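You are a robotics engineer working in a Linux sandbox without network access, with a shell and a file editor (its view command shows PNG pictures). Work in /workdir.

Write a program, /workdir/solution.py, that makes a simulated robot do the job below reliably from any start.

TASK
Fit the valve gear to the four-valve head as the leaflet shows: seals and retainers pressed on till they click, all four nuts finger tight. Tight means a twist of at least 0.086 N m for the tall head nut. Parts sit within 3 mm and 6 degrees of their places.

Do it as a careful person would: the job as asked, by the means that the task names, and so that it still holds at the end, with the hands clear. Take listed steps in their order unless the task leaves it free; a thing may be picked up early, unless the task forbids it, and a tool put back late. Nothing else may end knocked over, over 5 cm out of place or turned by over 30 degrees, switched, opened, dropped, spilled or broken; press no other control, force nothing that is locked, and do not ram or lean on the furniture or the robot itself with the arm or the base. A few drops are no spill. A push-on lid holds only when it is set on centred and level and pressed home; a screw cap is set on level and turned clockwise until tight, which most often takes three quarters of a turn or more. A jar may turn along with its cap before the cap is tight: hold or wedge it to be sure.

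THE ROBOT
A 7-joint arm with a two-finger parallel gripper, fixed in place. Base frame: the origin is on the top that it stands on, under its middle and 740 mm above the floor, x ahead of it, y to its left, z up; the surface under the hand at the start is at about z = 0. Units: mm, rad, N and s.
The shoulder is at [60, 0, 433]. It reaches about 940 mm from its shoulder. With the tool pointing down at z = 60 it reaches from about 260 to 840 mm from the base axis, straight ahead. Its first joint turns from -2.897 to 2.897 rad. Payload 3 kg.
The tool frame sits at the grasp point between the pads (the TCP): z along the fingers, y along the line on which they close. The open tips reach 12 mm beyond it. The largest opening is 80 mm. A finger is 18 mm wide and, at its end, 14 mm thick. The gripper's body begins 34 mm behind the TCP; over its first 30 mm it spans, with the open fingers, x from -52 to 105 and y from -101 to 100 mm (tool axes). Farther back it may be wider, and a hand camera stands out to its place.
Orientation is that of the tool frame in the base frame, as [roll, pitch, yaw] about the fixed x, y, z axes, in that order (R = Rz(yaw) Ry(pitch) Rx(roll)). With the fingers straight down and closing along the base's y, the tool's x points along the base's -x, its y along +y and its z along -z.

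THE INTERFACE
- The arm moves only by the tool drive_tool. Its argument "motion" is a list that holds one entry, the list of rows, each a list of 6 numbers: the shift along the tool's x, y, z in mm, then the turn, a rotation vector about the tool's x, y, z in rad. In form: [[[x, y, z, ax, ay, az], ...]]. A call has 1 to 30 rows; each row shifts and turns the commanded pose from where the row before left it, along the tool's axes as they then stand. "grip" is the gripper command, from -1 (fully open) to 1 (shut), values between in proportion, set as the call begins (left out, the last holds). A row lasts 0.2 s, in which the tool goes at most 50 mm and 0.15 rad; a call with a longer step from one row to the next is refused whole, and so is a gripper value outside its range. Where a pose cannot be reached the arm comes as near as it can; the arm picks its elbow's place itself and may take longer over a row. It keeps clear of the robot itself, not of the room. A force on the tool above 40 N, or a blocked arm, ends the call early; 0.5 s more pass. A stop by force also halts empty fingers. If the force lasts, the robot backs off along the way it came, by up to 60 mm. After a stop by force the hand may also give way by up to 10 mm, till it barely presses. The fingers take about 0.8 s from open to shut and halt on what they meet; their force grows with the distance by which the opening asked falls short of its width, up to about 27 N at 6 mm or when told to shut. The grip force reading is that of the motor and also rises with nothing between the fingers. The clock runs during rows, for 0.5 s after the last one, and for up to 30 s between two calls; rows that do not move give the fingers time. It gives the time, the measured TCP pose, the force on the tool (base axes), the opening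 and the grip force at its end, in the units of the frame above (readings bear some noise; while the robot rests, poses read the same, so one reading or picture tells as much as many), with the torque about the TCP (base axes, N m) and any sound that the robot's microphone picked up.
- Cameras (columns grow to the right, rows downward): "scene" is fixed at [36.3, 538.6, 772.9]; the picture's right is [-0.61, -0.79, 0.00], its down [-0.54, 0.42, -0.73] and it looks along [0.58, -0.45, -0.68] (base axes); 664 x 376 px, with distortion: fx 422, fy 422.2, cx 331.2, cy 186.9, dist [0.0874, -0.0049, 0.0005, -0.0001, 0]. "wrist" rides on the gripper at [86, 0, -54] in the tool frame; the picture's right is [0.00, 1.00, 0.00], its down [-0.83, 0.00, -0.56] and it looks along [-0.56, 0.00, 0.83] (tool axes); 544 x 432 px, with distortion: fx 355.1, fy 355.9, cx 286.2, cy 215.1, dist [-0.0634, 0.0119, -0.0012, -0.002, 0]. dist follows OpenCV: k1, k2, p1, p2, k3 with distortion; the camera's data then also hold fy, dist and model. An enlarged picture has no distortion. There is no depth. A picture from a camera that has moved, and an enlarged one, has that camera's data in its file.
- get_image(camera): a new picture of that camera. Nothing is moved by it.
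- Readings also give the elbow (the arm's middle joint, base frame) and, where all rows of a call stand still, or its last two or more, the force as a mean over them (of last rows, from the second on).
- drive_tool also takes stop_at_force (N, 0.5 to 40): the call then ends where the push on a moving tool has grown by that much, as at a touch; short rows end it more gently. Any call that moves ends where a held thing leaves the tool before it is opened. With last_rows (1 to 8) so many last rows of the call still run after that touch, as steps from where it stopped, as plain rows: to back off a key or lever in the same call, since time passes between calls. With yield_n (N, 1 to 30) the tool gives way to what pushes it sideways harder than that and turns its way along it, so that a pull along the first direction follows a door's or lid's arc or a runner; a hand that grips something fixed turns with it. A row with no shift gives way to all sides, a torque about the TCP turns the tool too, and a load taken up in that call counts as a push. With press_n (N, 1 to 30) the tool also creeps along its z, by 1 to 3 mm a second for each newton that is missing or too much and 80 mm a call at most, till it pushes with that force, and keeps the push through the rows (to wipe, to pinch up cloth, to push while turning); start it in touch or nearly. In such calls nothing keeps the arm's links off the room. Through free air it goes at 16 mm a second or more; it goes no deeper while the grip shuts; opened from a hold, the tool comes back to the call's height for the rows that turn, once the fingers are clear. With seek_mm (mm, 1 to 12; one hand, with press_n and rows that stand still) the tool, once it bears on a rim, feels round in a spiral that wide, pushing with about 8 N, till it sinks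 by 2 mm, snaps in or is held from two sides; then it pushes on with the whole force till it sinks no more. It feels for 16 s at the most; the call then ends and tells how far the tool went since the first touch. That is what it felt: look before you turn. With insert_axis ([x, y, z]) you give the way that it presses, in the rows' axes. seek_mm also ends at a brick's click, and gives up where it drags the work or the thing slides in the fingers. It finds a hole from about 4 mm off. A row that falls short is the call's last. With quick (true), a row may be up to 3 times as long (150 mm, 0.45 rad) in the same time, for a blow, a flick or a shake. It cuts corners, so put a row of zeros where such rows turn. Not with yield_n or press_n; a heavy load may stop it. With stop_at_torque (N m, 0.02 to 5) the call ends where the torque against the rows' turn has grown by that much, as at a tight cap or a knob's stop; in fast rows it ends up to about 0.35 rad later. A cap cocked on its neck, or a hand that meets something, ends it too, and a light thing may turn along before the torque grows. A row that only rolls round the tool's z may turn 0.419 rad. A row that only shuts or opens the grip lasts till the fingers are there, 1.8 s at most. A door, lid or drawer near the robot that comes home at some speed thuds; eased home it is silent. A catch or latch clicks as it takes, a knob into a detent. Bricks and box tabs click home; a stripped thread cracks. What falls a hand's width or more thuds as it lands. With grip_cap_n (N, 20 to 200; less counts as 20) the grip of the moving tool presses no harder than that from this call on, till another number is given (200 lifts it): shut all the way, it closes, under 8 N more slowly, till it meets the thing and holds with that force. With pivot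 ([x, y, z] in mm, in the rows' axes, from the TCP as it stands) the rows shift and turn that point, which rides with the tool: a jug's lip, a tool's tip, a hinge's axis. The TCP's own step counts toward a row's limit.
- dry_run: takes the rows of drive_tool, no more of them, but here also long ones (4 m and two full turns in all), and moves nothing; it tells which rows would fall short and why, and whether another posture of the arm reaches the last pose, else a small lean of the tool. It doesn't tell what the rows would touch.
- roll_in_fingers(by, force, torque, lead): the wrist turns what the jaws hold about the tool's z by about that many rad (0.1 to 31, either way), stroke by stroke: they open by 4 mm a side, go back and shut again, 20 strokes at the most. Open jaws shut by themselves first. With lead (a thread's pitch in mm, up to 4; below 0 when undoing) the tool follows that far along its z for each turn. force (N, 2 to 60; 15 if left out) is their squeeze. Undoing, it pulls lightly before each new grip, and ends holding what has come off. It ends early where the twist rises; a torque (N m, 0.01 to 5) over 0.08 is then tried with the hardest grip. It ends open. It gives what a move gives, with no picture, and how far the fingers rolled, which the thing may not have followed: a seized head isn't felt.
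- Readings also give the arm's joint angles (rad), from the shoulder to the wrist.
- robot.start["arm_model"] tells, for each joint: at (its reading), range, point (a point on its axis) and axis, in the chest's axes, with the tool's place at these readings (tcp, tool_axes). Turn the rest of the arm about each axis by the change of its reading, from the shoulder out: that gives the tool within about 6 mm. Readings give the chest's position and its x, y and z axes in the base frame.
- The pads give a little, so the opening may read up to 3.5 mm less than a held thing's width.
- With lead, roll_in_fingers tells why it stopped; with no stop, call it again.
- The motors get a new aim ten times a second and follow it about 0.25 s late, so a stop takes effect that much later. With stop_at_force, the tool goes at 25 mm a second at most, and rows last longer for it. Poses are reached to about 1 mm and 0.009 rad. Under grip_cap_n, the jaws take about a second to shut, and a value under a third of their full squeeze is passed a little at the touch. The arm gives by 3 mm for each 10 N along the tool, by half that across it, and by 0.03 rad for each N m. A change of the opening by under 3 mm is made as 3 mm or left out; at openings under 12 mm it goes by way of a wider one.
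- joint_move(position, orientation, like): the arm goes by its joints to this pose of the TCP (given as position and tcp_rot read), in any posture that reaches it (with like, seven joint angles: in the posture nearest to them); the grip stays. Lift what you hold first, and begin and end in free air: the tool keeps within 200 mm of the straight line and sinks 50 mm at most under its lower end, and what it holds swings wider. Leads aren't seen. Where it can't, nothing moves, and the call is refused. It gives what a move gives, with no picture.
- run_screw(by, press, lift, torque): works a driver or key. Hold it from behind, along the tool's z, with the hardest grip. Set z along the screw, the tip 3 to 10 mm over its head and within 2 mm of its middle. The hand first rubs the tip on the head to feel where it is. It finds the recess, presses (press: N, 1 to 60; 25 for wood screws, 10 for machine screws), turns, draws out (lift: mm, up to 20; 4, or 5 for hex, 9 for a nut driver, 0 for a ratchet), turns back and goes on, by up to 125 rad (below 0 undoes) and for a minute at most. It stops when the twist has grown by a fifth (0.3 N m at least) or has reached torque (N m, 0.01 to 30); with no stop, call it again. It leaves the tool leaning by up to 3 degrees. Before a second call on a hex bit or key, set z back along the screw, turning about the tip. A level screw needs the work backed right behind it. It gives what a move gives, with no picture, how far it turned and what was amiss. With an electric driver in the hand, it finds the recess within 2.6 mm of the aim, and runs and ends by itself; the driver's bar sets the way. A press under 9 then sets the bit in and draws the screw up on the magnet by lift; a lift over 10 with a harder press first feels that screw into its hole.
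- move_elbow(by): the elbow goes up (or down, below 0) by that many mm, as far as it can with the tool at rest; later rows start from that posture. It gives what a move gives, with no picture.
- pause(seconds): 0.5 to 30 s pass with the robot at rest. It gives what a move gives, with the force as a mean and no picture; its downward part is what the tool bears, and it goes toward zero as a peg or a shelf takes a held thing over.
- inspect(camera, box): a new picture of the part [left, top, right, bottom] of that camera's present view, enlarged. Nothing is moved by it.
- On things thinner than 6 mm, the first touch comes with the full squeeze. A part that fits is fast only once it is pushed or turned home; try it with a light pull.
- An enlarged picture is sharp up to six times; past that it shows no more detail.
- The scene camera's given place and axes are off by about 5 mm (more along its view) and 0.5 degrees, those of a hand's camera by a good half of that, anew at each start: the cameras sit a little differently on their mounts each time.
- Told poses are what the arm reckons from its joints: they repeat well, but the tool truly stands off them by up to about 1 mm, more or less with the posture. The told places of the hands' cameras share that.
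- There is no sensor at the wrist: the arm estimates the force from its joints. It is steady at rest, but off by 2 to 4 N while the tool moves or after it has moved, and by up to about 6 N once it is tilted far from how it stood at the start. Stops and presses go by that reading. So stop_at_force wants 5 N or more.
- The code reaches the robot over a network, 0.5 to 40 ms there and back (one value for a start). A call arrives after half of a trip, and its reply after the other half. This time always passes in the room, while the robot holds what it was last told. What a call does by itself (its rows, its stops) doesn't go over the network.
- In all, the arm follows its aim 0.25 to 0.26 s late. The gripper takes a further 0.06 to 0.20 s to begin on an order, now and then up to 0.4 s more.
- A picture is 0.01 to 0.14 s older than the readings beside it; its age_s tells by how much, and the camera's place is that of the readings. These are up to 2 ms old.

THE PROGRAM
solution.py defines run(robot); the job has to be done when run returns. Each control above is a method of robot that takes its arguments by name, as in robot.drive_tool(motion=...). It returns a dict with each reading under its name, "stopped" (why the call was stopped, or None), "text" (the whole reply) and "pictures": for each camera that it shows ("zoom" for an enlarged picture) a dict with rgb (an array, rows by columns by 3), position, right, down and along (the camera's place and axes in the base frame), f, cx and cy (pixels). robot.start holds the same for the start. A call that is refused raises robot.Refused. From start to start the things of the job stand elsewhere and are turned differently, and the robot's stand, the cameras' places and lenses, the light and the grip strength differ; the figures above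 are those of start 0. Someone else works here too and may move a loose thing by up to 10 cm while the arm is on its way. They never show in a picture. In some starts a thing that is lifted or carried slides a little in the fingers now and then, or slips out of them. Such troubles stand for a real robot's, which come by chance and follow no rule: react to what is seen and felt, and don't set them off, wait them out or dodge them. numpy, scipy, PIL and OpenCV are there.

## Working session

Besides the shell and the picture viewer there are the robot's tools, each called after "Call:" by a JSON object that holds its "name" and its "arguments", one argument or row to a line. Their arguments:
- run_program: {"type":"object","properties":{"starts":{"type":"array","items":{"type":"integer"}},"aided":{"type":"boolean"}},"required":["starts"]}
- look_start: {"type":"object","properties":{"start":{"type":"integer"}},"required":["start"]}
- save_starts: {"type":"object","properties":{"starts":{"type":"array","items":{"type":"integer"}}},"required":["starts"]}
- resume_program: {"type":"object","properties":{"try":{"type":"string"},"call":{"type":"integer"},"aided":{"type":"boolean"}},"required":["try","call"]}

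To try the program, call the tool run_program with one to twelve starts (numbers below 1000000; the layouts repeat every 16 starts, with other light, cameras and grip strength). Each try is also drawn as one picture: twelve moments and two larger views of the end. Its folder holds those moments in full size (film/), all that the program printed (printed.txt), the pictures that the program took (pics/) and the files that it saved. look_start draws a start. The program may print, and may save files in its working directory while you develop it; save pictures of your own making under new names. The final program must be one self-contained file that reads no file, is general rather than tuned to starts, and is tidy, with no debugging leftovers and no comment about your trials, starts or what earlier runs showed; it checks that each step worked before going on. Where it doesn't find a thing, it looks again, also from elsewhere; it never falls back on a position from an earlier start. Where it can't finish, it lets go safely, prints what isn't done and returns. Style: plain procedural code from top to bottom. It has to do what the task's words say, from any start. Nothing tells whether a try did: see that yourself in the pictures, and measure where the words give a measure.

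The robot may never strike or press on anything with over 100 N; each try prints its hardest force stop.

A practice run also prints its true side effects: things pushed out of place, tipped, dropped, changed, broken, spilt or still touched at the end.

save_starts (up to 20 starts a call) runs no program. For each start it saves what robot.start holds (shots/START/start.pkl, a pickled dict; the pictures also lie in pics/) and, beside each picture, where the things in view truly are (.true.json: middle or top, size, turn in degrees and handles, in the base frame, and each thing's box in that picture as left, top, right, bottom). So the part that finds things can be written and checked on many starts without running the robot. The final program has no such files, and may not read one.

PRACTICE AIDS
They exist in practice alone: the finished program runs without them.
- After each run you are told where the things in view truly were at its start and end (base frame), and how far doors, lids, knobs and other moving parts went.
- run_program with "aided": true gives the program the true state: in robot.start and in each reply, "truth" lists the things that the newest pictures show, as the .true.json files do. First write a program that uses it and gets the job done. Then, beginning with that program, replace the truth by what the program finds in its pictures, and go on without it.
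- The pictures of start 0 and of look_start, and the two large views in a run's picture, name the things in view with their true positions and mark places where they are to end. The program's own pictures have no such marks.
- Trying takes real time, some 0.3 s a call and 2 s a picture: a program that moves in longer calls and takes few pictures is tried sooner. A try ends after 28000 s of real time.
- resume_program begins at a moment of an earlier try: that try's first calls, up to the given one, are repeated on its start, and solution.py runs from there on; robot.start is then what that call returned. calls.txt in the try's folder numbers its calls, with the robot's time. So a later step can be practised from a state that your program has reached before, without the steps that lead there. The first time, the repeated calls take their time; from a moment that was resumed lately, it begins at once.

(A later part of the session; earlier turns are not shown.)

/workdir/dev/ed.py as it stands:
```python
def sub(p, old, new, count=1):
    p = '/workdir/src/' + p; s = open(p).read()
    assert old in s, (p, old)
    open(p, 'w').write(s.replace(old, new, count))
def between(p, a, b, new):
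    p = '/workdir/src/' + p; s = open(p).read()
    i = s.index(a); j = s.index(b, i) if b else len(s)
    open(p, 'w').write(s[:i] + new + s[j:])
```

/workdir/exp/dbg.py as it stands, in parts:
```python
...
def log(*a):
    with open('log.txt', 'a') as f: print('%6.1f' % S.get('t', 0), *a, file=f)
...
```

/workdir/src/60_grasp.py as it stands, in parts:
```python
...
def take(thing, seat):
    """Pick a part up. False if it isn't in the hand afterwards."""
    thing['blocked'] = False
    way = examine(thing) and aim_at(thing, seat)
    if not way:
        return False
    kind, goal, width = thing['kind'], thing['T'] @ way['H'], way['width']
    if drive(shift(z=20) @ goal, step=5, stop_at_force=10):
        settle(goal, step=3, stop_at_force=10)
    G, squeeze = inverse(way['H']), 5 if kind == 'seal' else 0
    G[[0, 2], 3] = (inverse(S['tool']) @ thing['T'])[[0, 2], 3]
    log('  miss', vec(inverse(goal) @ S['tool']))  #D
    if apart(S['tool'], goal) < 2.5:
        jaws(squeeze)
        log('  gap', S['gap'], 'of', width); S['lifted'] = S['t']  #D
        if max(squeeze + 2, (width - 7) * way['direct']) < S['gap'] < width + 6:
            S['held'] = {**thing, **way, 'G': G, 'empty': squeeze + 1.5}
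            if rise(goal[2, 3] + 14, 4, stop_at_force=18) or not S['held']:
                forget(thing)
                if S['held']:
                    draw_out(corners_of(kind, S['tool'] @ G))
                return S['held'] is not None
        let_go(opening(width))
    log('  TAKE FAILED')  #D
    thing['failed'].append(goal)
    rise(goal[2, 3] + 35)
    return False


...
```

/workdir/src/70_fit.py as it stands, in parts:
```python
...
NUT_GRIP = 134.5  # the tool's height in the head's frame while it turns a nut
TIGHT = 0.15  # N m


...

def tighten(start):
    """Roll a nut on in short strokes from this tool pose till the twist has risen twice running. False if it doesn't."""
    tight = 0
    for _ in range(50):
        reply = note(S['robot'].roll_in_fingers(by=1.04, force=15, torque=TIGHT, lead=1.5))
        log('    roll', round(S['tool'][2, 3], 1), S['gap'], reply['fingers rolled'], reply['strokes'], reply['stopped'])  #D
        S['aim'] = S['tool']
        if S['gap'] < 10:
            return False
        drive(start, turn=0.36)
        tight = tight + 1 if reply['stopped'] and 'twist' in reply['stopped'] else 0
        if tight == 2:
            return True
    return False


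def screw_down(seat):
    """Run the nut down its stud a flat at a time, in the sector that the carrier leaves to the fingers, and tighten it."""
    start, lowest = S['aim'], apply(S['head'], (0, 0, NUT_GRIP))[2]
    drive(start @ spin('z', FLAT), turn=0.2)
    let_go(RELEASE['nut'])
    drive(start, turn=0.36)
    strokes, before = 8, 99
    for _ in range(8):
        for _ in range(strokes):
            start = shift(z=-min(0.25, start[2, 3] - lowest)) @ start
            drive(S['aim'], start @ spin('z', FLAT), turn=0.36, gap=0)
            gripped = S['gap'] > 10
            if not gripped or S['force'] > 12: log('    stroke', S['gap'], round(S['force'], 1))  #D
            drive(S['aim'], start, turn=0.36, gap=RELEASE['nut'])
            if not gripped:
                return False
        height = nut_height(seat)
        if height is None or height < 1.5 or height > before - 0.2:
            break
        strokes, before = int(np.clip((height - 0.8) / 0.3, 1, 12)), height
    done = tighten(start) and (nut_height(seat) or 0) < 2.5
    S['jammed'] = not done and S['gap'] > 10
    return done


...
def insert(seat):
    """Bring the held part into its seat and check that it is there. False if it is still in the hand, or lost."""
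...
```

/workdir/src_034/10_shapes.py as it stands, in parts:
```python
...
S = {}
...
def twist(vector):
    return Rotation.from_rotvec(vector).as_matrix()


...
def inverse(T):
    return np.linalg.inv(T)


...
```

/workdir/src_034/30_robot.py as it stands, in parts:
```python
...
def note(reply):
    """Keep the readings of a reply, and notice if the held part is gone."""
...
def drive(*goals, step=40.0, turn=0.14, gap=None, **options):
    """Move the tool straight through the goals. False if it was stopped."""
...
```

```bash
cd /workdir && cat src/30_robot.py && cat exp/dbg.py && cat mk.sh lg.sh
```

```text
# ---------------------------------------------------------------- the robot

def note(reply):
    """Keep the readings of a reply, and notice if the held part is gone."""
    S['tool'] = pose(reply['position'], Rotation.from_euler('xyz', reply['tcp_rot']).as_matrix())
    S['joints'], S['gap'] = np.array(reply['joint angles'], float), reply['finger_gap']
    S['force'] = np.linalg.norm(reply['force'])
    S['clicked'] |= any(word in str(reply.get('heard')) for word in ('snap', 'click'))
    if reply['stopped'] or reply.get('heard'): brief(reply, '    !')  #D
    if S['held'] and S['gap'] < S['held']['empty']:
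        S['lost'][S['held']['kind']] = (S['tool'] @ S['held']['G'])[:3, 3]
        log('SLIP', 'since', round(reply['t'] - S['lifted'], 1), 'at', apply(inverse(S['head']), S['lost'][S['held']['kind']]))  #D
        S['held'] = None
    S['t'] = reply['t']  #D
    return reply


def told_camera(picture):
    axes = np.c_[picture['right'], picture['down'], picture['along']]
    return pose(picture['position'], Rotation.from_matrix(axes).as_matrix())


def begin(robot):
    S.update(robot=robot, held=None, lost={}, clicked=False, jammed=False, things=[], fitted=[], used=[], refuted=[], doubts=[])
    start = note({'stopped': None, **robot.start})
    arm, chest = start['arm_model'], np.array(start['chest position'], float)
    S.update(aim=S['tool'], lens=start['pictures']['wrist'])
    S['mount'] = S['camera'] = inverse(S['tool']) @ told_camera(S['lens'])
    S['arm'] = dict(at=np.array(arm['at']), range=np.array(arm['range']), point=np.array(arm['point']) + chest,
                    axis=unit(np.array(arm['axis'], float)), tcp=np.array(arm['tcp']) + chest,
                    R=Rotation.from_matrix(np.array(arm['tool_axes']).T).as_matrix())


def forward(Q):
    """For each set of joint angles: the tool's place and axes, and each joint's place and axis."""
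    arm, Q = S['arm'], np.atleast_2d(Q)
    R, t, points, axes = np.tile(np.eye(3), (len(Q), 1, 1)), np.zeros((len(Q), 3)), [], []
    for j in range(7):
        points.append(R @ arm['point'][j] + t)
        axes.append(R @ arm['axis'][j])
        R = R @ twist(np.outer(Q[:, j] - arm['at'][j], arm['axis'][j]))
        t = points[-1] - R @ arm['point'][j]
    return R @ arm['tcp'] + t, R @ arm['R'], np.stack(points, 1), np.stack(axes, 1)


def postures(tools, Q=None, rounds=40):
    """Joint angles for each tool pose, and whether they reach it."""
    tools = np.reshape(tools, (-1, 4, 4))
    p, R = tools[:, :3, 3], tools[:, :3, :3]
    lo, hi = S['arm']['range'].T + [[0.08], [-0.08]]
    if Q is None:
        Q = np.tile([0, 0.5, 0, 2.1, 0, 0.7, 0], (len(p), 1))
        Q[:, 0] = np.arctan2(p[:, 1], p[:, 0] - 60)
        Q[:, 6] = (Q[:, 0] - np.arctan2(-R[:, 0, 1], R[:, 1, 1]) + 1.25 * np.pi) % (2 * np.pi) - 1.25 * np.pi
    Q = np.clip(np.broadcast_to(Q, (len(p), 7)), lo, hi)
    for _ in range(rounds):
        t, T, points, axes = forward(Q)
        e = np.c_[(p - t) / 300, rotvec(R @ T.transpose(0, 2, 1))]
        J = np.concatenate([np.cross(axes, t[:, None] - points) / 300, axes], 2).transpose(0, 2, 1)
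        J2 = J * (np.where((Q <= lo) | (Q >= hi), 0.05, 1) * [1, 1, 0.15, 1, 1, 1, 1])[:, None]
        J2 = J2.transpose(0, 2, 1)
        d = (J2 @ np.linalg.solve(J @ J2 + 3e-4 * np.eye(6), e[..., None]))[..., 0]
        Q = np.clip(Q + d / np.maximum(1, np.abs(d).max(1) / 0.35)[:, None], lo, hi)
    return Q, np.linalg.norm(e, axis=1) < 3e-3


def blend(A, B, share):
    return pose(A[:3, 3] + (B[:3, 3] - A[:3, 3]) * share, A[:3, :3] @ twist(rotvec(A[:3, :3].T @ B[:3, :3]) * share))


def drive(*goals, step=40.0, turn=0.14, gap=None, **options):
    """Move the tool straight through the goals. False if it was stopped."""
    way = [S['aim']]
    for goal in goals:
        start, n = way[-1], int(max(1, np.ceil(apart(way[-1], goal) / step), np.ceil(askew(way[-1], goal) / turn)))
        way += [blend(start, goal, k / n) for k in range(1, n + 1)]
    moves = [inverse(A) @ B for A, B in zip(way, way[1:])]
    rows = [[float(v) for v in (*D[:3, 3], *rotvec(D[:3, :3]))] for D in moves]
    if gap is not None:
        options['grip'] = float(1 - np.clip(gap, 0, 80) / 40)
    for i in range(0, len(rows), 30):
        why = note(S['robot'].drive_tool(motion=[rows[i:i + 30]], **options))['stopped']
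        if why:
            break
    S['aim'] = way[-1]
    if why and "row's line" in why:
        span = (way[-1] - way[0])[:3, 3]
        S['aim'] = blend(way[0], way[-1], (S['tool'] - way[0])[:3, 3] @ span / (span @ span + 1e-9))
    elif why or S['force'] < 4 and (apart(S['aim'], S['tool']) > 4 or askew(S['aim'], S['tool']) > 0.04):
        if not why: log('    resync', vec(inverse(S['aim']) @ S['tool']))  #D
        S['aim'] = S['tool']
    return not why


def settle(goal, **options):
    """Go to a pose exactly. The joints stick, so a miss is taken out by short nudges past the goal."""
    free = drive(goal, **options)
    for k in range(5):
        miss = (goal - S['tool'])[:3, 3]
        if not free or not 0.45 < np.linalg.norm(miss * (1, 1, 0.7)) < 4:
            break
        S['aim'] = blend(S['aim'], S['tool'], 0.25)
        nudge = pose(0.4 * miss + unit(miss) * (0.4 + 0.1 * k)) @ goal
        free = drive(nudge, nudge, goal)
    return free


def jaws(gap):
    return drive(S['aim'], gap=gap)


def rise(height, step=15, **options):
    """Go straight up, if the tool is lower than this."""
    return S['aim'][2, 3] >= height or drive(pose((*S['aim'][:2, 3], height), S['aim'][:3, :3]), step=step, **options)


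def swing(goal, joints):
    """Go to a pose by the joints, into the given posture."""
    orientation = Rotation.from_matrix(goal[:3, :3]).as_euler('xyz').tolist()
    try:
        why = note(S['robot'].joint_move(position=goal[:3, 3].tolist(), orientation=orientation, like=joints.tolist()))['stopped']
    except S['robot'].Refused:
        return False
    S['aim'] = S['tool'] if why else goal
    return not why


def hand_solids(gap):
    """The fingers and the hand's body, in the tool frame."""
    pad = [(-8.77, -5.4), (8.77, -5.4), (8.77, 9), (5.8, 12), (-5.8, 12), (-8.77, 9)]
    out = [block(-25, 25, -101, 101, -104, -34)]
    for s in (-1, 1):
        y = s * gap / 2
        out += [loft(*([(x, y + s * d, z) for x, z in pad] for d in (0, 14.3))),
                loft(*([(-10.5, y + s * a, z), (10.5, y + s * a, z), (10.5, y + s * b, z), (-10.5, y + s * b, z)]
                       for a, b, z in ((8, 15, -5.4), (11.6, 26.3, -23)))),
                block(-10.5, 10.5, y + s * 11.6, y + s * 26.3, -34, -23)]
    return [piece[1:] for piece in out]


def pixel(point):
    """Where the hand camera's present view has this point, and its pixels per mm there."""
    lens, c = S['lens'], apply(inverse(S['tool'] @ S['camera']), point)
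    xy = c[:2] / max(c[2], 1)
    r2 = min(xy @ xy, 1.5)
    xy = xy * (1 + lens['dist'][0] * r2 + lens['dist'][1] * r2 ** 2)
    return xy * (lens['f'], lens['fy']) + (lens['cx'], lens['cy']), lens['f'] / max(c[2], 1)


def enlarge(uv, zoom):
    """A picture of a part of the hand camera's view."""
    whole = np.array(S['lens']['rgb'].shape[1::-1], float)
    corner = np.clip(np.asarray(uv) - whole / zoom / 2, 0, whole - whole / zoom)
    reply = S['robot'].inspect(camera='wrist', box=[int(v) for v in (*corner, *(corner + whole / zoom))])
    picture = reply['pictures']['zoom']
    tool = told_camera(picture) @ inverse(S['mount'])
    return dict(rgb=picture['rgb'], f=picture['f'], c=np.array([picture['cx'], picture['cy']]), T=tool @ S['camera'],
                tool=tool, screens=placed(hand_solids(S['gap']), tool))


def photo(point, span):
    """A picture that covers about this many mm around the point."""
    uv, scale = pixel(point)
    return enlarge(uv, np.clip(S['lens']['rgb'].shape[0] / (span * scale), 1.02, 6))


def calibrate():
    """Find where the hand camera truly sits, from its view of the open finger pads."""
    pics = [enlarge(pixel(apply(S['tool'], (0, s * 44, 0)))[0], 3.6) for s in (-1, 1)]
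    pics = [{**pic, 'T': S['camera'], 'screens': []} for pic in pics]
    _, share, T = search(pads_model(80), [shift(z=z) for z in np.arange(-9, 10, 1.5)], pics, 12,
                         [1.5, 1, 0.7, 0.4, 0.25, 0.15, 0.15], keep=13, density=4, freedom=(5, 5, 5, 0.02, 0.02, 0.02))
    if share > 0.6:
        S['camera'] = pose((-0.2, 0.15, 0.25), twist((-0.0011, -0.0012, -0.0025))) @ inverse(T) @ S['camera']
    return share > 0.6


def viewpoint(target, heading, tilt, distance):
    """The tool pose from which the camera looks at the target from that far."""
    T = facing(target, heading, tilt)
    return T @ pose(-S['camera'][:3, 3] - S['camera'][:3, 2] * distance)




import pickle, time
np.set_printoptions(precision=2, suppress=True, linewidth=170)
def vec(T): return np.r_[T[:3,3], np.degrees(rotvec(T[:3,:3]))]
def log(*a):
    with open('log.txt', 'a') as f: print('%6.1f' % S.get('t', 0), *a, file=f)
def brief(r, tag=''):
    log(tag, 'p', np.array(r['position']), 'F', np.array(r['force']), 'gap', r['finger_gap'], 'STOP %s' % r["stopped"][:260] if r['stopped'] else '',
          {k: v for k, v in r.items() if not k.startswith('stopped') and k not in ('t','position','force','wrist_torque','finger_gap','gripper_force','pictures','text','truth','arm_model','tcp_rot','joint angles','elbow','chest position','chest axes','stops so far','mean force',"joints allow a turn about the tool's z of")} or '')
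    return r
def drawn(pic, items=()):
    im = pic['rgb'].copy()
    for M, T in items:
        for u, v in outline(M, T, pic)[1][::2]:
            cv2.circle(im, (int(u*16), int(v*16)), 12, (255,0,255), -1, cv2.LINE_AA, 4)
    return im
def save(name, pic, items=()):
    S['n'] = S.get('n', 0) + 1; name = 'd%04d_%03d_%s' % (S['t'], S['n'], name)
    cv2.imwrite(name + '.jpg', drawn(pic, items)[..., ::-1])
    small = {k: v for k, v in pic.items() if k in ('f', 'c', 'T', 'tool')}
    small.update(jpg=cv2.imencode('.jpg', pic['rgb'], [cv2.IMWRITE_JPEG_QUALITY, 95])[1], gap=S['gap'], state={k: S.get(k) for k in ('head', 'board', 'leaflet', 'fitted', 'camera', 'wood')},
                 things=[(t['kind'], t['T']) for t in S['things']], held=S['held'] and (S['held']['kind'], S['held']['G']))
    pickle.dump((small, [T for M, T in items]), open(name + '.pkl', 'wb'))
def dump(name='state'):
    D = {k: v for k, v in S.items() if k not in ('robot', 'maps')}
    D['things'] = [{k: v for k, v in t.items() if k != 'pic'} for t in S['things']]
    D['lens'] = {**S['lens'], 'rgb': np.broadcast_to(np.uint8(0), (1, 1, 3)), 'shape': S['lens']['rgb'].shape}
    pickle.dump(D, open(name + '.pkl', 'wb')); log('cpu', round(time.process_time()))
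def restore(robot, path):
    S.update(pickle.load(open(path, 'rb'))); S['robot'] = robot; S['lens']['rgb'] = np.zeros(S['lens']['shape'], np.uint8)
    if robot: note({'stopped': None, **robot.start})
#!/bin/bash
cd /workdir
if [ "$1" = final ]; then cat src/*.py | grep -v '#D$' > solution.py
elif [ "$1" = debug ]; then cat src/*.py exp/dbg.py > solution.py
else cat src/*.py exp/dbg.py exp/$1.py > solution.py; fi
python3 -c "import solution" && wc -l solution.py
#!/bin/bash
# lg.sh RUN from to : compact log between two sim times
awk -v a=${2:-0} -v b=${3:-99999} '$1>=a && $1<=b' /workdir/runs/$1/log.txt | sed -E 's/STOP stopped in row [0-9]+: the force on the tool changed[^{]*/touch /; s/STOP stopped in row [0-9]+: the force on the tool passed[^{]*/40N /; s/ +/ /g; s/the twist at the wrist rose to the torque asked for/TIGHT/' | cut -c1-${4:-170}
```

```bash
cd /workdir && grep -h -B0 "  gap .* of 1[23]" runs/03[345]_start*/log.txt | awk '{print $3, $5}' | sort -n | uniq -c | head -70; ls runs | tail -40
```

```text
    504  
      1 6.2 13.0
      4 7.0 13
      2 7.0 13.0
     14 7.2 13
      7 7.2 13.0
      1 7.3 13
     12 7.4 13
      3 7.4 13.0
     10 7.5 13
      1 7.5 13.0
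      1 7.6 12
     21 7.6 13
      1 7.6 13.0
     15 7.7 13
      3 7.7 13.0
      1 7.8 12
     23 7.8 13
     10 7.8 13.0
      3 7.9 13
      1 7.9 13.0
     21 8.0 13
      3 8.0 13.0
     24 8.1 13
      5 8.1 13.0
     18 8.2 13
      9 8.2 13.0
     11 8.3 13
      9 8.3 13.0
      1 8.4 12
     42 8.4 13
      3 8.4 13.0
     13 8.5 13
      1 8.5 13.0
     13 8.6 13
      2 8.6 13.0
     19 8.7 13
     15 8.8 13
      3 8.8 13.0
      9 8.9 13
      1 9.0 13
      1 9.0 13.0
     14 9.1 13
      2 9.1 13.0
      1 9.2 13
      1 9.4 13
      1 9.5 13
      1 10.2 13
      1 10.4 12
      1 10.4 13
      1 10.5 12
      4 10.6 12
      4 10.7 12
      6 10.8 12
      5 10.9 12
      1 10.9 12.0
      4 11.2 12.0
      1 11.2 13
      1 11.4 13
      2 11.5 13
      5 11.6 13
      4 11.7 13
      3 11.8 13
      2 11.9 13
      6 12.0 13
     16 12.2 13
      8 12.3 13
      8 12.4 13
     34 12.5 13
      6 12.6 13
031_start3
031_start4
031_start5
031_start7
031_start8
031_start9
032_start19
032_start3
033_start16
033_start17
033_start18
033_start20
033_start21
033_start22
033_start23
033_start26
033_start27
033_start28
033_start30
033_start35
034_start33
034_start36
034_start39
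034_start41
034_start42
034_start43
034_start44
034_start49
034_start51
034_start58
035_start21
035_start22
035_start28
035_start36
035_start39
035_start43
035_start49
035_start51
035_start52
035_start58
```

```bash
cd /workdir && for r in runs/03[345]_start*; do awk -v r=$r '/=====/{k=$3} k=="seal" && (/SLIP/ || /TAKE FAILED/){print r, prev2; print r, prev; print r, $0} {prev2=prev; prev=$0}' $r/log.txt; done | cut -c1-260 | head -80
```

```text
runs/033_start18  133.4     ! p [669.2 368.2  24.6] F [-0.2  0.7 -0.4] gap 21.4 STOP stopped in row 7: the force on the tool changed by as much as was asked; the commanded pose now lies on the row's line, as far along as the tool got 
runs/033_start18  135.2   miss [  0.52  -1.18 -10.1   -0.15  -0.     0.03]
runs/033_start18  135.2   TAKE FAILED
runs/033_start21  132.1   lower 19.7 F 3.2 miss [0.73 0.23]
runs/033_start21  134.4     ! p [456.6 224.8  98.7] F [-1.9 -0.3 -0.6] gap 4.9 STOP stopped in row 6: the held thing left the tool; the commanded pose is now the measured one {'heard': 'thud'}
runs/033_start21  134.4 SLIP since 15.4 at [ 33.18 -15.03  88.99]
runs/033_start21  398.4   place [-208.44   83.63   17.35   -0.      0.    120.13]
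runs/033_start21  399.9     ! p [796.6 192.4  69.1] F [-1.9  0.2 -0.6] gap 4.4 STOP stopped in row 9: the held thing left the tool; the commanded pose is now the measured one 
runs/033_start21  399.9 SLIP since 4.9 at [-306.72   16.28   58.31]
runs/033_start23  337.3   lower 29.0 F 1.5 miss [ 0.   -0.61]
runs/033_start23  339.6     ! p [ 225.  -473.3   97.4] F [-1.1  1.  -0.2] gap 4.9 STOP stopped in row 8: the held thing left the tool; the commanded pose is now the measured one 
runs/033_start23  339.6 SLIP since 13.8 at [-32.22 -15.08  88.09]
runs/033_start23  377.6   hover 0.79 [0.08 0.04 0.  ] 90
runs/033_start23  388.4   miss [-0.43 -0.96 -3.17 -0.02 -0.13  0.11]
runs/033_start23  388.4   TAKE FAILED
runs/033_start23  410.9     ! p [ 207.  -482.5   87.6] F [-1.4  2.1 -0.6] gap 21.1 STOP stopped in row 7: the force on the tool changed by as much as was asked; the commanded pose now lies on the row's line, as far along as the tool got 
runs/033_start23  413.2   miss [ 1.    0.87 -2.97  0.    0.09 -0.03]
runs/033_start23  413.2   TAKE FAILED
runs/033_start28  155.4   inhand 0.72 [-0.04  0.01  0.01] [-0.11  2.63 -0.05]
runs/033_start28  162.0     ! p [ 425.1 -151.   105.1] F [0.2 1.5 1.4] gap 4.9 STOP stopped in row 10: the held thing left the tool; the commanded pose is now the measured one 
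runs/033_start28  162.0 SLIP since 16.0 at [33.77 15.86 96.51]
runs/033_start28  361.2   inhand 0.7 [ 0.03 -0.02 -0.03] [ 0.08 -0.17  0.  ]
runs/033_start28  362.2     ! p [ 447.9 -129.    99.4] F [-0.4  0.2 -0.7] gap 4.9 STOP stopped in row 10: the held thing left the tool; the commanded pose is now the measured one 
runs/033_start28  362.2 SLIP since 8.6 at [ 34.04 -15.04  90.74]
runs/033_start28  478.6   lower 19.4 F 1.8 miss [ 0.69 -0.4 ]
runs/033_start28  480.9     ! p [ 495.3 -175.2  103.5] F [-2.1  3.  -4.2] gap 4.9 STOP stopped in row 5: the force on the tool passed its limit at 85 N (the readings are from after the stop); the commanded pose is now the measured one 
runs/033_start28  480.9 SLIP since 19.9 at [-32.14 -15.1   94.45]
runs/033_start28  589.6   inhand 0.7 [ 0.03  0.01 -0.04] [ 0.14 -1.22  0.09]
runs/033_start28  592.9     ! p [ 494.6 -175.5  103.3] F [ 0.4  1.7 -3.7] gap 4.9 STOP stopped in row 11: the force on the tool passed its limit at 52 N (the readings are from after the stop); the commanded pose is now the measured one 
runs/033_start28  592.9 SLIP since 12.9 at [-32.17 -14.86  95.  ]
runs/033_start28  643.1   gap 8.8 of 10
runs/033_start28  643.1     ! p [ 489.3 -194.    90. ] F [-0.8  1.5 -1.3] gap 8.8 STOP stopped in row 4: the force on the tool changed by as much as was asked; the commanded pose now lies on the row's line, as far along as the tool got 
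runs/033_start28  645.5   TAKE FAILED
runs/033_start28  665.6     ! p [ 490.3 -194.8  121.6] F [0.2 0.8 0.6] gap 17.1 STOP stopped in row 3: the force on the tool changed by as much as was asked; the commanded pose now lies on the row's line, as far along as the tool got 
runs/033_start28  666.7   miss [  6.13   0.33 -35.08   0.29   0.3   -0.13]
runs/033_start28  666.7   TAKE FAILED
runs/033_start28  710.6     ! p [ 491.4 -195.9  119.2] F [-0.3 -0.8  1.5] gap 18.5 STOP stopped in row 3: the force on the tool changed by as much as was asked; the commanded pose now lies on the row's line, as far along as the tool got 
runs/033_start28  711.7   miss [-10.45  -1.86 -29.94  -0.16  -0.41   0.04]
runs/033_start28  711.7   TAKE FAILED
runs/034_start36  596.6   gap 11.2 of 13
runs/034_start36  596.6     ! p [ 259.6 -402.7   86.1] F [-1.   0.9 -0.1] gap 9.2 STOP stopped in row 3: the force on the tool changed by as much as was asked; the commanded pose now lies on the row's line, as far along as the tool got 
runs/034_start36  598.6   TAKE FAILED
runs/034_start36  674.0   gap 10.0 of 11
runs/034_start36  674.0     ! p [ 255.5 -402.3   87. ] F [0.7 1.5 0.7] gap 9.6 STOP stopped in row 3: the force on the tool changed by as much as was asked; the commanded pose now lies on the row's line, as far along as the tool got 
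runs/034_start36  676.1   TAKE FAILED
runs/034_start36  731.2   miss [-0.06  0.16 -0.8   0.09 -0.08 -0.07]
runs/034_start36  732.8   gap 7.0 of 13.0
runs/034_start36  734.4   TAKE FAILED
runs/034_start36 1198.2   miss [-0.09 -0.27  0.37 -0.36 -0.1  -0.16]
runs/034_start36 1199.8   gap 7.0 of 13.0
runs/034_start36 1200.9   TAKE FAILED
runs/034_start41  401.2   gap 8.3 of 13.0
runs/034_start41  401.2     ! p [ 821.9 -278.2   40.5] F [-2.8 -0.7 -0.7] gap 9.4 STOP stopped in row 4: the held thing left the tool; the commanded pose is now the measured one 
runs/034_start41  403.7   TAKE FAILED
runs/034_start42  275.5   miss [ 0.55 -0.03 -0.74 -0.02  0.11  0.05]
runs/034_start42  276.7   gap 6.2 of 13.0
runs/034_start42  278.1   TAKE FAILED
runs/034_start44  198.9   inhand 0.68 [-0.3   0.2  -0.14] [ 0.02 -0.99  0.01]
runs/034_start44  200.2     ! p [ 541.9 -186.5  119. ] F [ 1.4 -0.6  0.9] gap 5.2 STOP stopped in row 9: the held thing left the tool; the commanded pose is now the measured one 
runs/034_start44  200.2 SLIP since 4.7 at [-74.39 -39.54 109.78]
runs/034_start51  255.2     ! p [416.8 287.  101. ] F [ 1.2 -0.2  2.1] gap 17.8 STOP stopped in row 5: the force on the tool changed by as much as was asked; the commanded pose now lies on the row's line, as far along as the tool got 
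runs/034_start51  256.6   miss [ -2.54  -0.36 -14.34   0.01  -0.2   -0.13]
runs/034_start51  256.6   TAKE FAILED
runs/034_start51  344.4     ! p [413.4 282.9  92. ] F [-1.7 -0.3  0.3] gap 17.8 STOP stopped in row 7: the force on the tool changed by as much as was asked; the commanded pose now lies on the row's line, as far along as the tool got 
runs/034_start51  346.3   miss [ 1.96 -0.23 -4.72  0.06  0.03 -0.15]
runs/034_start51  346.3   TAKE FAILED
runs/034_start51  375.3     ! p [413.  283.  100.8] F [-0.2  0.1  2.2] gap 17.6 STOP stopped in row 3: the force on the tool changed by as much as was asked; the commanded pose now lies on the row's line, as far along as the tool got 
runs/034_start51  376.4   miss [ -3.36   0.   -19.05  -0.03  -0.08  -0.06]
runs/034_start51  376.4   TAKE FAILED
runs/034_start51  853.6   place [-209.88   70.88   17.85  -46.06   90.16   79.34]
runs/034_start51  855.3     ! p [502.  225.2 143.1] F [0.5 0.8 1. ] gap 5.6 STOP stopped in row 4: the held thing left the tool; the commanded pose is now the measured one 
runs/034_start51  855.3 SLIP since 4.2 at [-61.42  40.85 128.56]
runs/034_start51 1092.0     ! p [413.5 283.5  94. ] F [1.7 1.7 0.1] gap 18.2 STOP stopped in row 7: the force on the tool changed by as much as was asked; the commanded pose now lies on the row's line, as far along as the tool got 
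runs/034_start51 1093.9   miss [ 1.21 -0.15 -5.88  0.14  0.08 -0.29]
runs/034_start51 1093.9   TAKE FAILED
runs/034_start51 1208.5     ! p [412.7 283.   90.7] F [1.5 1.5 2.1] gap 18.2 STOP stopped in row 7: the force on the tool changed by as much as was asked; the commanded pose now lies on the row's line, as far along as the tool got 
runs/034_start51 1210.6   miss [ 1.59  0.1  -3.46 -0.06 -0.2  -0.19]
runs/034_start51 1210.6   TAKE FAILED
runs/034_start58  913.7     ! p [533.7 185.8  99.6] F [-0.3  0.7  1.5] gap 19.2 STOP stopped in row 4: the force on the tool changed by as much as was asked; the commanded pose now lies on the row's line, as far along as the tool got 
runs/034_start58  915.0   miss [  4.52  -1.9  -13.45  -0.27  -0.03   0.  ]
```

```bash
cd /workdir && for r in runs/033_start21 runs/033_start26 runs/033_start16; do echo $r; awk '/===== nut|===== retighten/{on=1} on && (/roll/ || /=====/ || /seen/)' $r/log.txt | sed -E 's/the twist at the wrist rose to the torque asked for/TIGHT/' | grep -v '  !' | cut -c1-130; done
```

```text
runs/033_start21
1608.0 ===== nut [ 23.  44. 120.]
1698.2   seen 0.82 [ 0.22 -0.27  5.79 -0.01  0.03 17.09]
1740.6   seen 0.81 [ 0.27 -0.26  3.01  0.01  0.03 16.57]
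1765.3   seen 0.81 [ 0.07 -0.2   1.74  0.    0.04 16.5 ]
1776.3   seen 0.84 [ 0.24 -0.26  1.    0.02  0.03 16.6 ]
1784.3     roll 134.5 21.7 1.047 1 None
1792.0     roll 135.5 21.7 1.047 1 None
1799.4     roll 135.2 21.4 1.047 1 None
1806.8     roll 136.2 21.7 1.047 1 None
1814.2     roll 134.4 21.7 1.047 1 None
1831.5     roll 134.9 21.4 1.047 3 None
1844.0     roll 135.3 21.4 0.035 2 TIGHT
1860.5     roll 134.8 21.4 1.047 3 None
1872.8     roll 135.3 21.4 0.035 2 TIGHT
1884.3     roll 134.9 21.4 0.035 2 TIGHT
1885.1   seen 0.89 [ 0.19 -0.11  0.03  0.02  0.05 12.68]
1889.1 ===== nut [-23. -44. 120.]
2025.5   seen 0.9 [ 0.11 -0.19  5.52  0.01  0.04 16.27]
2067.2   seen 0.88 [ 0.18 -0.21  2.99  0.01  0.04 16.55]
2093.0   seen 0.88 [ 0.14 -0.21  1.61  0.03  0.02 16.92]
2101.7   seen 0.84 [-0.38 -0.13  1.14  0.    0.03 16.68]
2109.5     roll 134.2 21.6 1.047 1 None
2116.9     roll 135.3 21.7 1.047 1 None
2124.3     roll 134.9 21.7 1.047 1 None
2131.7     roll 135.4 21.4 1.047 1 None
2138.8     roll 135.4 21.4 1.047 1 None
2145.9     roll 136.3 21.4 1.047 1 None
2153.7     roll 134.2 21.1 1.047 1 None
2166.1     roll 135.0 21.6 0.035 2 TIGHT
2177.3     roll 135.0 21.4 0.035 2 TIGHT
2178.0   seen 0.89 [-0.13 -0.23 -0.17  0.01  0.04 13.52]
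2181.9 ===== nut [ 23. -44. 120.]
2349.7   seen 0.88 [  0.16  -0.16   5.39  -0.06   0.02 -19.35]
2393.8   seen 0.9 [  0.19  -0.41   2.86  -0.05   0.02 -19.26]
2415.7   seen 0.92 [ -0.09  -0.55   1.64  -0.06   0.03 -19.39]
2424.3   seen 0.9 [ -0.06   0.02   1.09  -0.03   0.01 -19.82]
2432.1     roll 134.6 21.6 1.047 1 None
2439.2     roll 135.3 21.7 1.047 1 None
2446.6     roll 135.2 21.7 1.047 1 None
2453.7     roll 135.2 21.7 1.047 1 None
2461.1     roll 135.2 21.4 1.047 1 None
2468.5     roll 136.2 21.4 1.047 1 None
2475.9     roll 134.3 21.7 1.047 1 None
2499.1     roll 135.2 21.4 1.047 3 None
2511.8     roll 135.0 21.6 0.035 2 TIGHT
2524.0     roll 134.9 21.4 0.035 2 TIGHT
2524.7   seen 0.92 [ 0.17 -0.17 -0.09 -0.04  0.03 36.98]
2528.7 ===== nut [-23.  44. 120.]
2633.0   seen 0.85 [ 0.37 -0.28  5.66 -0.02  0.03 41.47]
2674.3   seen 0.87 [ 0.23  0.15  3.07 -0.04  0.05 41.3 ]
2700.7   seen 0.87 [  0.33   0.24   1.4   -0.04   0.02 -18.55]
2708.6     roll 134.5 21.7 1.047 1 None
2716.0     roll 134.8 21.7 1.047 1 None
2723.4     roll 134.4 21.7 1.047 1 None
2730.8     roll 135.1 21.7 1.047 1 None
2738.2     roll 134.6 21.7 1.047 1 None
2745.9     roll 135.5 21.4 1.047 1 None
2753.3     roll 135.1 21.4 1.047 1 None
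2760.8     roll 135.0 21.4 1.047 1 None
2772.8     roll 134.9 21.4 0.035 2 TIGHT
2784.1     roll 135.0 21.4 0.035 2 TIGHT
2784.8   seen 0.87 [ 0.27  0.12 -0.06 -0.04  0.03 37.49]
2789.1 ===== retighten [ 23.  44. 120.]
2807.9     roll 135.3 21.4 0.035 2 TIGHT
2824.3     roll 135.1 21.4 1.047 3 None
2837.6     roll 135.0 21.4 0.035 2 TIGHT
2859.4     roll 134.9 21.4 1.03 3 None
2871.8     roll 135.0 21.4 0.035 2 TIGHT
2887.9     roll 135.0 21.4 1.047 3 None
2900.2     roll 135.0 21.4 0.035 2 TIGHT
2911.8     roll 135.0 21.4 0.035 2 TIGHT
2915.0 ===== retighten [-23. -44. 120.]
2931.2     roll 135.1 21.4 0.035 2 TIGHT
2943.4     roll 135.0 21.4 0.035 2 TIGHT
2946.4 ===== retighten [ 23. -44. 120.]
2967.2     roll 134.8 21.4 0.035 2 TIGHT
2979.1     roll 134.7 21.4 0.035 2 TIGHT
2982.1 ===== retighten [-23.  44. 120.]
3006.4     roll 135.1 21.4 1.047 3 None
3018.6     roll 134.9 21.4 0.035 2 TIGHT
3030.6     roll 134.8 21.4 0.035 2 TIGHT
runs/033_start26
1205.0 ===== nut [ 23.  44. 120.]
1334.0   seen 0.92 [-0.28 -0.04  6.11  0.02 -0.04 17.37]
1375.4   seen 0.92 [-0.3  -0.22  3.33  0.01 -0.04 17.97]
1405.9   seen 0.89 [-0.27 -0.29  1.84  0.01 -0.04 17.57]
1419.6   seen 0.88 [-0.2  -0.21  1.2   0.01 -0.04 18.19]
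1427.4     roll 134.1 21.6 1.047 1 None
1435.2     roll 135.5 21.4 1.047 1 None
1442.6     roll 134.6 21.6 1.047 1 None
1450.0     roll 134.6 21.6 1.047 1 None
1463.0     roll 136.0 21.4 0.035 2 TIGHT
1475.2     roll 134.8 21.6 0.035 2 TIGHT
1476.0   seen 0.88 [-0.45 -0.07  0.53  0.03 -0.03 11.13]
1479.2 ===== nut [-23. -44. 120.]
1618.7   seen 0.89 [-0.15 -0.46  5.62  0.02 -0.03 17.23]
1660.6   seen 0.9 [ 0.08 -0.42  3.59  0.03 -0.04 18.11]
1691.2   seen 0.89 [-0.01 -0.41  1.84  0.04 -0.03 17.52]
1701.9   seen 0.9 [ 0.01 -0.45  0.9   0.03 -0.04 18.  ]
1709.8     roll 134.9 21.6 1.047 1 None
1716.9     roll 135.1 21.6 1.047 1 None
1724.3     roll 134.9 21.6 1.047 1 None
1737.1     roll 135.3 20.6 0.035 2 TIGHT
1749.5     roll 135.4 21.6 0.035 2 TIGHT
1750.2   seen 0.9 [-0.08 -0.44  0.28  0.02 -0.02 11.97]
1754.3 ===== nut [ 23. -44. 120.]
1933.7   seen 0.92 [-0.41  0.14  5.97 -0.03 -0.02 41.31]
1974.6   seen 0.93 [-0.33 -0.    3.25 -0.02 -0.01 40.89]
2001.1   seen 0.93 [ -0.16   0.18   1.71  -0.02  -0.   -18.62]
2012.2   seen 0.94 [ -0.06   0.31   1.19  -0.01   0.01 -18.94]
2019.8     roll 134.6 21.6 1.047 1 None
2027.2     roll 135.1 21.6 1.047 1 None
2034.6     roll 134.3 21.6 1.047 1 None
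2042.1     roll 134.9 21.6 1.047 1 None
2054.2     roll 135.6 21.4 0.035 2 TIGHT
2066.2     roll 135.3 21.6 0.052 2 TIGHT
2066.9   seen 0.93 [-0.07  0.12  0.37 -0.02 -0.01 35.7 ]
2070.8 ===== nut [-23.  44. 120.]
2210.7   seen 0.92 [-0.03  0.17  6.03 -0.02 -0.01 41.18]
2252.2   seen 0.92 [ -0.17   0.25   3.51  -0.02  -0.02 -18.05]
2284.5   seen 0.9 [-0.17  0.27  1.6  -0.02  0.01 41.88]
2292.7   seen 0.89 [-0.04  0.31  1.24 -0.03 -0.   41.67]
2301.3     roll 134.1 21.6 1.047 1 None
2309.1     roll 135.7 21.4 1.047 1 None
2316.8     roll 134.8 21.6 1.047 1 None
2324.5     roll 135.1 21.4 1.047 1 None
2337.0     roll 135.2 21.6 0.035 2 TIGHT
2348.8     roll 135.1 21.4 0.035 2 TIGHT
2349.5   seen 0.91 [-0.06 -0.02  0.56 -0.03  0.01 35.14]
2353.7 ===== retighten [ 23.  44. 120.]
2377.3     roll 135.3 21.4 1.047 3 None
2389.7     roll 135.2 21.4 0.035 2 TIGHT
2402.0     roll 135.3 21.4 0.035 2 TIGHT
2405.0 ===== retighten [-23. -44. 120.]
2421.5     roll 135.3 21.4 0.035 2 TIGHT
2433.5     roll 135.3 21.4 0.035 2 TIGHT
2436.5 ===== retighten [ 23. -44. 120.]
2459.1     roll 134.8 21.6 0.035 2 TIGHT
2471.1     roll 135.3 21.6 0.035 2 TIGHT
2474.3 ===== retighten [-23.  44. 120.]
2490.7     roll 135.3 21.4 0.035 2 TIGHT
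2502.9     roll 135.3 21.4 0.035 2 TIGHT
runs/033_start16
1076.5 ===== nut [ 23.  44. 120.]
1177.8   seen 0.86 [ 0.89 -0.07  5.94 -0.02  0.04 17.47]
1219.1   seen 0.83 [ 0.9  -0.37  3.46 -0.03  0.03 17.18]
1247.7   seen 0.83 [ 0.68 -0.14  1.78 -0.01  0.02 17.58]
1261.5   seen 0.85 [ 0.96 -0.08  1.1  -0.01  0.03 17.55]
1269.0     roll 134.1 21.6 1.047 1 None
1276.8     roll 135.1 21.6 1.047 1 None
1284.2     roll 134.4 21.6 1.047 1 None
1291.4     roll 134.9 21.6 1.047 1 None
1303.8     roll 135.2 21.2 0.035 2 TIGHT
1316.5     roll 135.2 21.2 0.035 2 TIGHT
1317.2   seen 0.89 [ 0.91 -0.04  0.25 -0.04  0.02 12.37]
1321.5 ===== nut [-23. -44. 120.]
1445.0   seen 0.91 [ 0.46 -0.03  5.9  -0.    0.04 17.65]
1486.4   seen 0.89 [ 0.37 -0.06  3.2   0.01  0.03 17.47]
1515.1   seen 0.83 [ 0.28 -0.08  1.78 -0.02 -0.01 17.68]
1528.8   seen 0.83 [ 0.63 -0.02  1.    0.01  0.04 17.46]
1536.6     roll 134.6 21.6 1.047 1 None
1544.4     roll 135.0 21.6 1.047 1 None
1552.1     roll 134.4 21.6 1.047 1 None
1559.6     roll 134.5 21.6 1.047 1 None
1572.6     roll 135.3 21.2 0.035 2 TIGHT
1584.9     roll 135.3 21.2 0.035 2 TIGHT
1585.7   seen 0.84 [ 0.61 -0.15  0.38 -0.03  0.02 12.83]
1589.2 ===== nut [ 23. -44. 120.]
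1685.4   seen 0.88 [ 0.02  0.41  5.7  -0.05  0.02 40.46]
1725.8   seen 0.83 [ 0.07  0.48  3.   -0.04  0.03 41.4 ]
1749.8   seen 0.88 [ 0.09  0.59  1.51 -0.    0.03 41.2 ]
1759.7   seen 0.86 [ 0.09  0.39  1.35 -0.03  0.03 41.35]
1767.3     roll 134.7 21.6 1.047 1 None
1775.1     roll 134.4 21.6 1.047 1 None
1782.9     roll 135.3 21.6 1.047 1 None
1790.4     roll 134.8 21.6 1.047 1 None
1798.3     roll 134.6 21.6 1.047 1 None
1806.0     roll 134.8 21.6 1.047 1 None
1818.8     roll 135.0 21.6 0.035 2 TIGHT
1830.9     roll 134.9 22.4 0.035 2 TIGHT
1831.6   seen 0.91 [ 0.2   0.3   0.09 -0.03  0.02 35.09]
1835.2 ===== nut [-23.  44. 120.]
1968.7   seen 0.83 [ 0.07  0.23  5.59 -0.03  0.04 40.7 ]
2008.4   seen 0.81 [-0.08  0.21  3.05 -0.02  0.01 41.19]
2038.3   seen 0.8 [-0.05  0.19  1.76 -0.03  0.03 41.13]
2052.5   seen 0.82 [-0.08  0.16  1.1  -0.01  0.04 42.29]
2060.8     roll 134.4 21.6 1.047 1 None
2068.2     roll 135.1 21.6 1.047 1 None
2075.7     roll 134.9 21.6 1.047 1 None
2083.4     roll 134.6 21.6 1.047 1 None
2091.2     roll 135.2 21.6 1.047 1 None
2104.2     roll 135.1 21.2 0.035 2 TIGHT
2116.3     roll 135.1 21.6 0.035 2 TIGHT
2117.0   seen 0.83 [-0.02  0.23  0.23 -0.01  0.03 36.55]
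2121.2 ===== retighten [ 23.  44. 120.]
2138.1     roll 135.1 21.2 0.035 2 TIGHT
2150.7     roll 135.1 21.2 0.035 2 TIGHT
2153.3 ===== retighten [-23. -44. 120.]
2175.0     roll 135.3 21.2 0.035 2 TIGHT
2187.1     roll 135.1 21.2 0.017 2 TIGHT
2190.2 ===== retighten [ 23. -44. 120.]
2211.4     roll 135.1 21.2 0.035 2 TIGHT
2223.8     roll 135.2 21.2 0.035 2 TIGHT
2226.9 ===== retighten [-23.  44. 120.]
2243.8     roll 135.1 21.2 0.035 2 TIGHT
2256.2     roll 135.1 21.2 0.035 2 TIGHT
```

```bash
cd /workdir && ls runs/033_start21 | grep -v '^d[0-9]' | head -50; tail -5 runs/033_start21/calls.txt | cut -c1-300; cat runs/033_start21/printed.txt | tail; ls runs/033_start21/film runs/033_start21/pics | tail -20
```

```text
calls.txt
film
film.png
log.txt
pics
printed.txt
s00.pkl
s01.pkl
s02.pkl
s03.pkl
s04.pkl
s05.pkl
s06.pkl
s07.pkl
s08.pkl
s09.pkl
s10.pkl
s11.pkl
s12.pkl
s13.pkl
s14.pkl
s15.pkl
s16.pkl
s17.pkl
s18.pkl
s19.pkl
solution.py
survey.pkl
1708 3031.3 s drive_tool
1709 3032.5 s drive_tool
1710 3033.6 s drive_tool
1711 3034.9 s drive_tool
1712 3036.2 s drive_tool
The valve gear is fitted and all four nuts are tight.
945_zoom.json
945_zoom.png
947_zoom.json
947_zoom.png
955_zoom.json
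955_zoom.png
958_zoom.json
958_zoom.png
959_zoom.json
959_zoom.png
978_zoom.json
978_zoom.png
981_zoom.json
981_zoom.png
989_zoom.json
989_zoom.png
993_zoom.json
993_zoom.png
994_zoom.json
994_zoom.png
```

```bash
cd /workdir && for r in runs/033_start*; do echo $r $(awk '/===== nut|===== retighten/{on=1} on && /=====/{printf " |"} on && /roll/{printf " %s/%s", ($5>1?"F":$5), $6} on && /seen/{s=$0; sub(/.*\[/,"",s); split(s,a," "); printf " (%s)", a[3]}' $r/log.txt | sed 's/F\/1/F/g; s/0.035\/2/T/g'); done; grep -c . /dev/null; grep -h "gripper_force" -r runs/033_start21/log.txt | head -2
```

```text
runs/033_start16 | (5.94) (3.46) (1.78) (1.1) F F F F -34./135.2] T -34./135.2] T (0.25) | (5.9) (3.2) (1.78) (1.) F F F F F35.3] T F35.3] T (0.38) | (5.7) (3.) (1.51) (1.35) F F F F F F F35. T F34.9] T (0.09) | (5.59) (3.05) (1.76) (1.1) F F F F F -34./135.1] T -34./135.1] T (0.23) | -33.8/135.1] T -34./135.1] T | F35.3] T F35.1] 0.017/2 | F35.1] T F35.2] T | -34.1/135.1] T -34.2/135.1] T
runs/033_start17
runs/033_start18 | (5.69) (3.33) (1.71) (1.) F F F F F34.4] T F35.5] T (-0.26) | (5.76) (3.44) (1.79) (1.85) F F F F F34.7] T F35.5] T (0.32) | (5.82) (3.32) (1.91) (1.27) F F F F F35.8] T F34.5] T (0.36) | (5.87) (3.85) (1.51) (1.15) F F F F34.3] T F35.6] T (0.23) | F34.7] T F34.8] T | F35.4] T F35.3] T | F35. T F34.9] T | F34.9] T F34.7] T
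runs/033_start20 | (5.43) (3.04) (1.65) (1.07) F F F F F F F/-416.6 T F/-416.4 T (-0.13) | (5.42) (2.62) (1.42) F F F F F F F F F F/-462.3 0.995/4 F/-462.1 T (-0.47) | (4.95) (2.66) (1.17) F F F F F F F F F F/-416.2 T F/-416.6 T (-0.38) | (5.03) (2.71) (1.4) F F F F F F F F F F/-462.3 T F/-462.3 T (-0.58) | F/-416.4 T F/-416.3 T | F/-462.1 T F/-461.9 T | F/-416.1 T F/-416.1 T | F/-462. T F/-462.6 T
runs/033_start21 | (5.79) (3.01) (1.74) (1.) F F F F F F/3 F35.3] T F/3 F35.3] T F34.9] T (0.03) | (5.52) (2.99) (1.61) (1.14) F F F F F F F F35. T F35. T (-0.17) | (5.39) (2.86) (1.64) (1.09) F F F F F F F F/3 F35. T F34.9] T (-0.09) | (5.66) (3.07) (1.4) F F F F F F F F F34.9] T F35. T (-0.06) | F35.3] T F/3 F35. T F/3 F35. T F/3 F35. T F35. T | F35.1] T F35. T | F34.8] T F34.7] T | F/3 F34.9] T F34.8] T
runs/033_start22 | (6.21) (3.58) (1.73) (1.02) F F F F/-142.3 T F/-141.7 T (-0.05) | (6.08) (3.74) (1.75) (1.23) F F F F/-112.5 T F/-113. T (0.71) | (6.36) (3.77) (1.95) (1.33) F F F -80.5/135.4] T -80.6/135.4] T (0.56) | (6.33) (3.9) (1.58) (1.32) F F F F/-174.7 T F/-174.4 T (0.57) | F/-142.5 T F/-142.5 T | F/-113.1 T F/-113. T | -80.7/135.2] T -80.1/135.4] T | F/-175.3 T F/-175.4 T
runs/033_start23 | (5.65) (3.33) (1.62) (1.16) F F F F F F/2 F/3 F/3 F/-418.1 T F/-418. T (0.01) | (6.15) (3.46) (2.03) (1.1) F F F F F F/-464.3 T F/-464.3 T (0.25) | (5.77) (3.38) (1.95) (1.17) F F F F F/-417.1 T F/-417.6 T (0.33) | (5.99) (3.5) (1.91) (1.08) F F F F F/-462.8 T F/-462.7 T (0.04) | F/3 F/-417.4 T F/-417.5 T | F/-464. T F/-463.7 T | F/3 F/-417.3 T F/-417.2 T | F/-462.4 T F/-462.6 T
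runs/033_start26 | (6.11) (3.33) (1.84) (1.2) F F F F F36. T F34.8] T (0.53) | (5.62) (3.59) (1.84) (0.9) F F F F35.3] T F35.4] T (0.28) | (5.97) (3.25) (1.71) (1.19) F F F F F35.6] T F35.3] 0.052/2 (0.37) | (6.03) (3.51) (1.6) (1.24) F F F F F35.2] T F35.1] T (0.56) | F/3 F35.2] T F35.3] T | F35.3] T F35.3] T | F34.8] T F35.3] T | F35.3] T F35.3] T
runs/033_start27 | (5.85) (3.35) (1.89) (1.1) F F F F F/-248.7 T F/-248.5 T (0.22) | (5.78) (3.57) (1.4) F F F F F F F/-219.1 T F/-219. T (0.43) | (6.2) (3.71) (1.59) (1.04) F F F F F/-186.9 T F/-187.2 T (0.43) | (5.77) (3.2) (1.74) (1.11) F F F F F F/-281.5 T F/-281.7 T (0.22) | F/-248.7 T F/3 F/-248.6 T F/-248.7 T | F/-219.2 T F/-219.3 T | F/-186.7 T F/-186.8 T | F/-281.2 T F/-281.3 T
runs/033_start28 | (6.61) (3.88) (1.72) (0.88) F F F/-177.9 T F/-178. T (0.86) | (6.16) (3.91) (1.52) (1.27) F F F F/-148.7 T F/-148. T (0.88) | (6.02) (3.77) (2.01) (0.99) F F F/-115.8 T F/-116.6 T (0.42) | (6.22) (3.96) (1.52) (1.47) F F F F/4 F/-211.1 T F/-211.3 T (0.74) | F/-178.4 T F/-177.9 T | F/-148.7 T F/-148.8 T | F/-116.2 T F/-117.2 T | F/-211.7 T F/-211.5 T
runs/033_start30 | (5.45) (3.04) (1.64) (1.2) F F F F F F F35.2] T F35.2] T (-0.19) | (5.64) (3.53) (1.16) F F F F F F F34.6] T F34.6] T (-0.32) | (5.55) (2.97) (1.52) (1.28) F F F F F F F34.9] T F/3 F34.7] T F35.3] T (0.2) | (5.8) (3.08) (1.55) (1.24) F F F F F F F34.7] T F34.8] T (0.1) | F35.1] T F35.1] T | F35.2] T F35.2] T | F35.3] T F35.2] T | F35. T F35. T
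runs/033_start35
0
```

```bash
cd /workdir && cat > /tmp/e.py <<'EOF'
import sys; sys.path.insert(0, 'dev')
from ed import *
sub('60_grasp.py', "    G, squeeze = inverse(way['H']), 5 if kind == 'seal' else 0\n", "    G, (squeeze, empty) = inverse(way['H']), (5, 6) if kind == 'seal' else (0, 2)\n")
sub('60_grasp.py', "if max(squeeze + 2, (width - 7) * way['direct'])", "if max(empty, (width - 7) * way['direct'])")
sub('60_grasp.py', "'empty': squeeze + 1.5}", "'empty': empty}")
between('70_fit.py', "def tighten(start):", "def screw_down(seat):", '''def tighten(start):
    """Roll a nut on in short strokes from this tool pose till it has twice stood the twist. False if it doesn't."""
    stops, (torque, least) = 0, TIGHT
    for _ in range(50):
        reply = note(S['robot'].roll_in_fingers(by=1.04, force=15, torque=torque, lead=1.5))
        log('    roll', round(S['tool'][2, 3], 1), S['gap'], reply['fingers rolled'], reply['strokes'], torque, reply['stopped'])  #D
        S['aim'] = S['tool']
        if S['gap'] < 10:
            return False
        drive(start, turn=0.36)
        if reply['stopped'] and 'twist' in reply['stopped']:
            stops += 1
        elif reply['strokes'] > 1:  # the hardest grip went over the nut's corners
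            torque = max(torque - 0.015, least)
        else:
            stops = 0
        if stops == 2:
            return True
    return False


''')
sub('70_fit.py', "TIGHT = 0.15  # N m\n", "TIGHT = (0.15, 0.12)  # the twist asked of a nut in N m, at first and at the least\n")
EOF
cat dev/ed.py; python3 /tmp/e.py; grep -n "def screw_down" src/70_fit.py; sed -n 165,195p src/70_fit.py; ./mk.sh debug
```

```text
def sub(p, old, new, count=1):
    p = '/workdir/src/' + p; s = open(p).read()
    assert old in s, (p, old)
    open(p, 'w').write(s.replace(old, new, count))
def between(p, a, b, new):
    p = '/workdir/src/' + p; s = open(p).read()
    i = s.index(a); j = s.index(b, i) if b else len(s)
    open(p, 'w').write(s[:i] + new + s[j:])
184:def screw_down(seat):
    stops, (torque, least) = 0, TIGHT
    for _ in range(50):
        reply = note(S['robot'].roll_in_fingers(by=1.04, force=15, torque=torque, lead=1.5))
        log('    roll', round(S['tool'][2, 3], 1), S['gap'], reply['fingers rolled'], reply['strokes'], torque, reply['stopped'])  #D
        S['aim'] = S['tool']
        if S['gap'] < 10:
            return False
        drive(start, turn=0.36)
        if reply['stopped'] and 'twist' in reply['stopped']:
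            stops += 1
        elif reply['strokes'] > 1:  # the hardest grip went over the nut's corners
            torque = max(torque - 0.015, least)
        else:
            stops = 0
        if stops == 2:
            return True
    return False


def screw_down(seat):
    """Run the nut down its stud a flat at a time, in the sector that the carrier leaves to the fingers, and tighten it."""
    start, lowest = S['aim'], apply(S['head'], (0, 0, NUT_GRIP))[2]
    drive(start @ spin('z', FLAT), turn=0.2)
    let_go(RELEASE['nut'])
    drive(start, turn=0.36)
    strokes, before = 8, 99
    for _ in range(8):
        for _ in range(strokes):
            start = shift(z=-min(0.25, start[2, 3] - lowest)) @ start
            drive(S['aim'], start @ spin('z', FLAT), turn=0.36, gap=0)
            gripped = S['gap'] > 10
1878 solution.py
```

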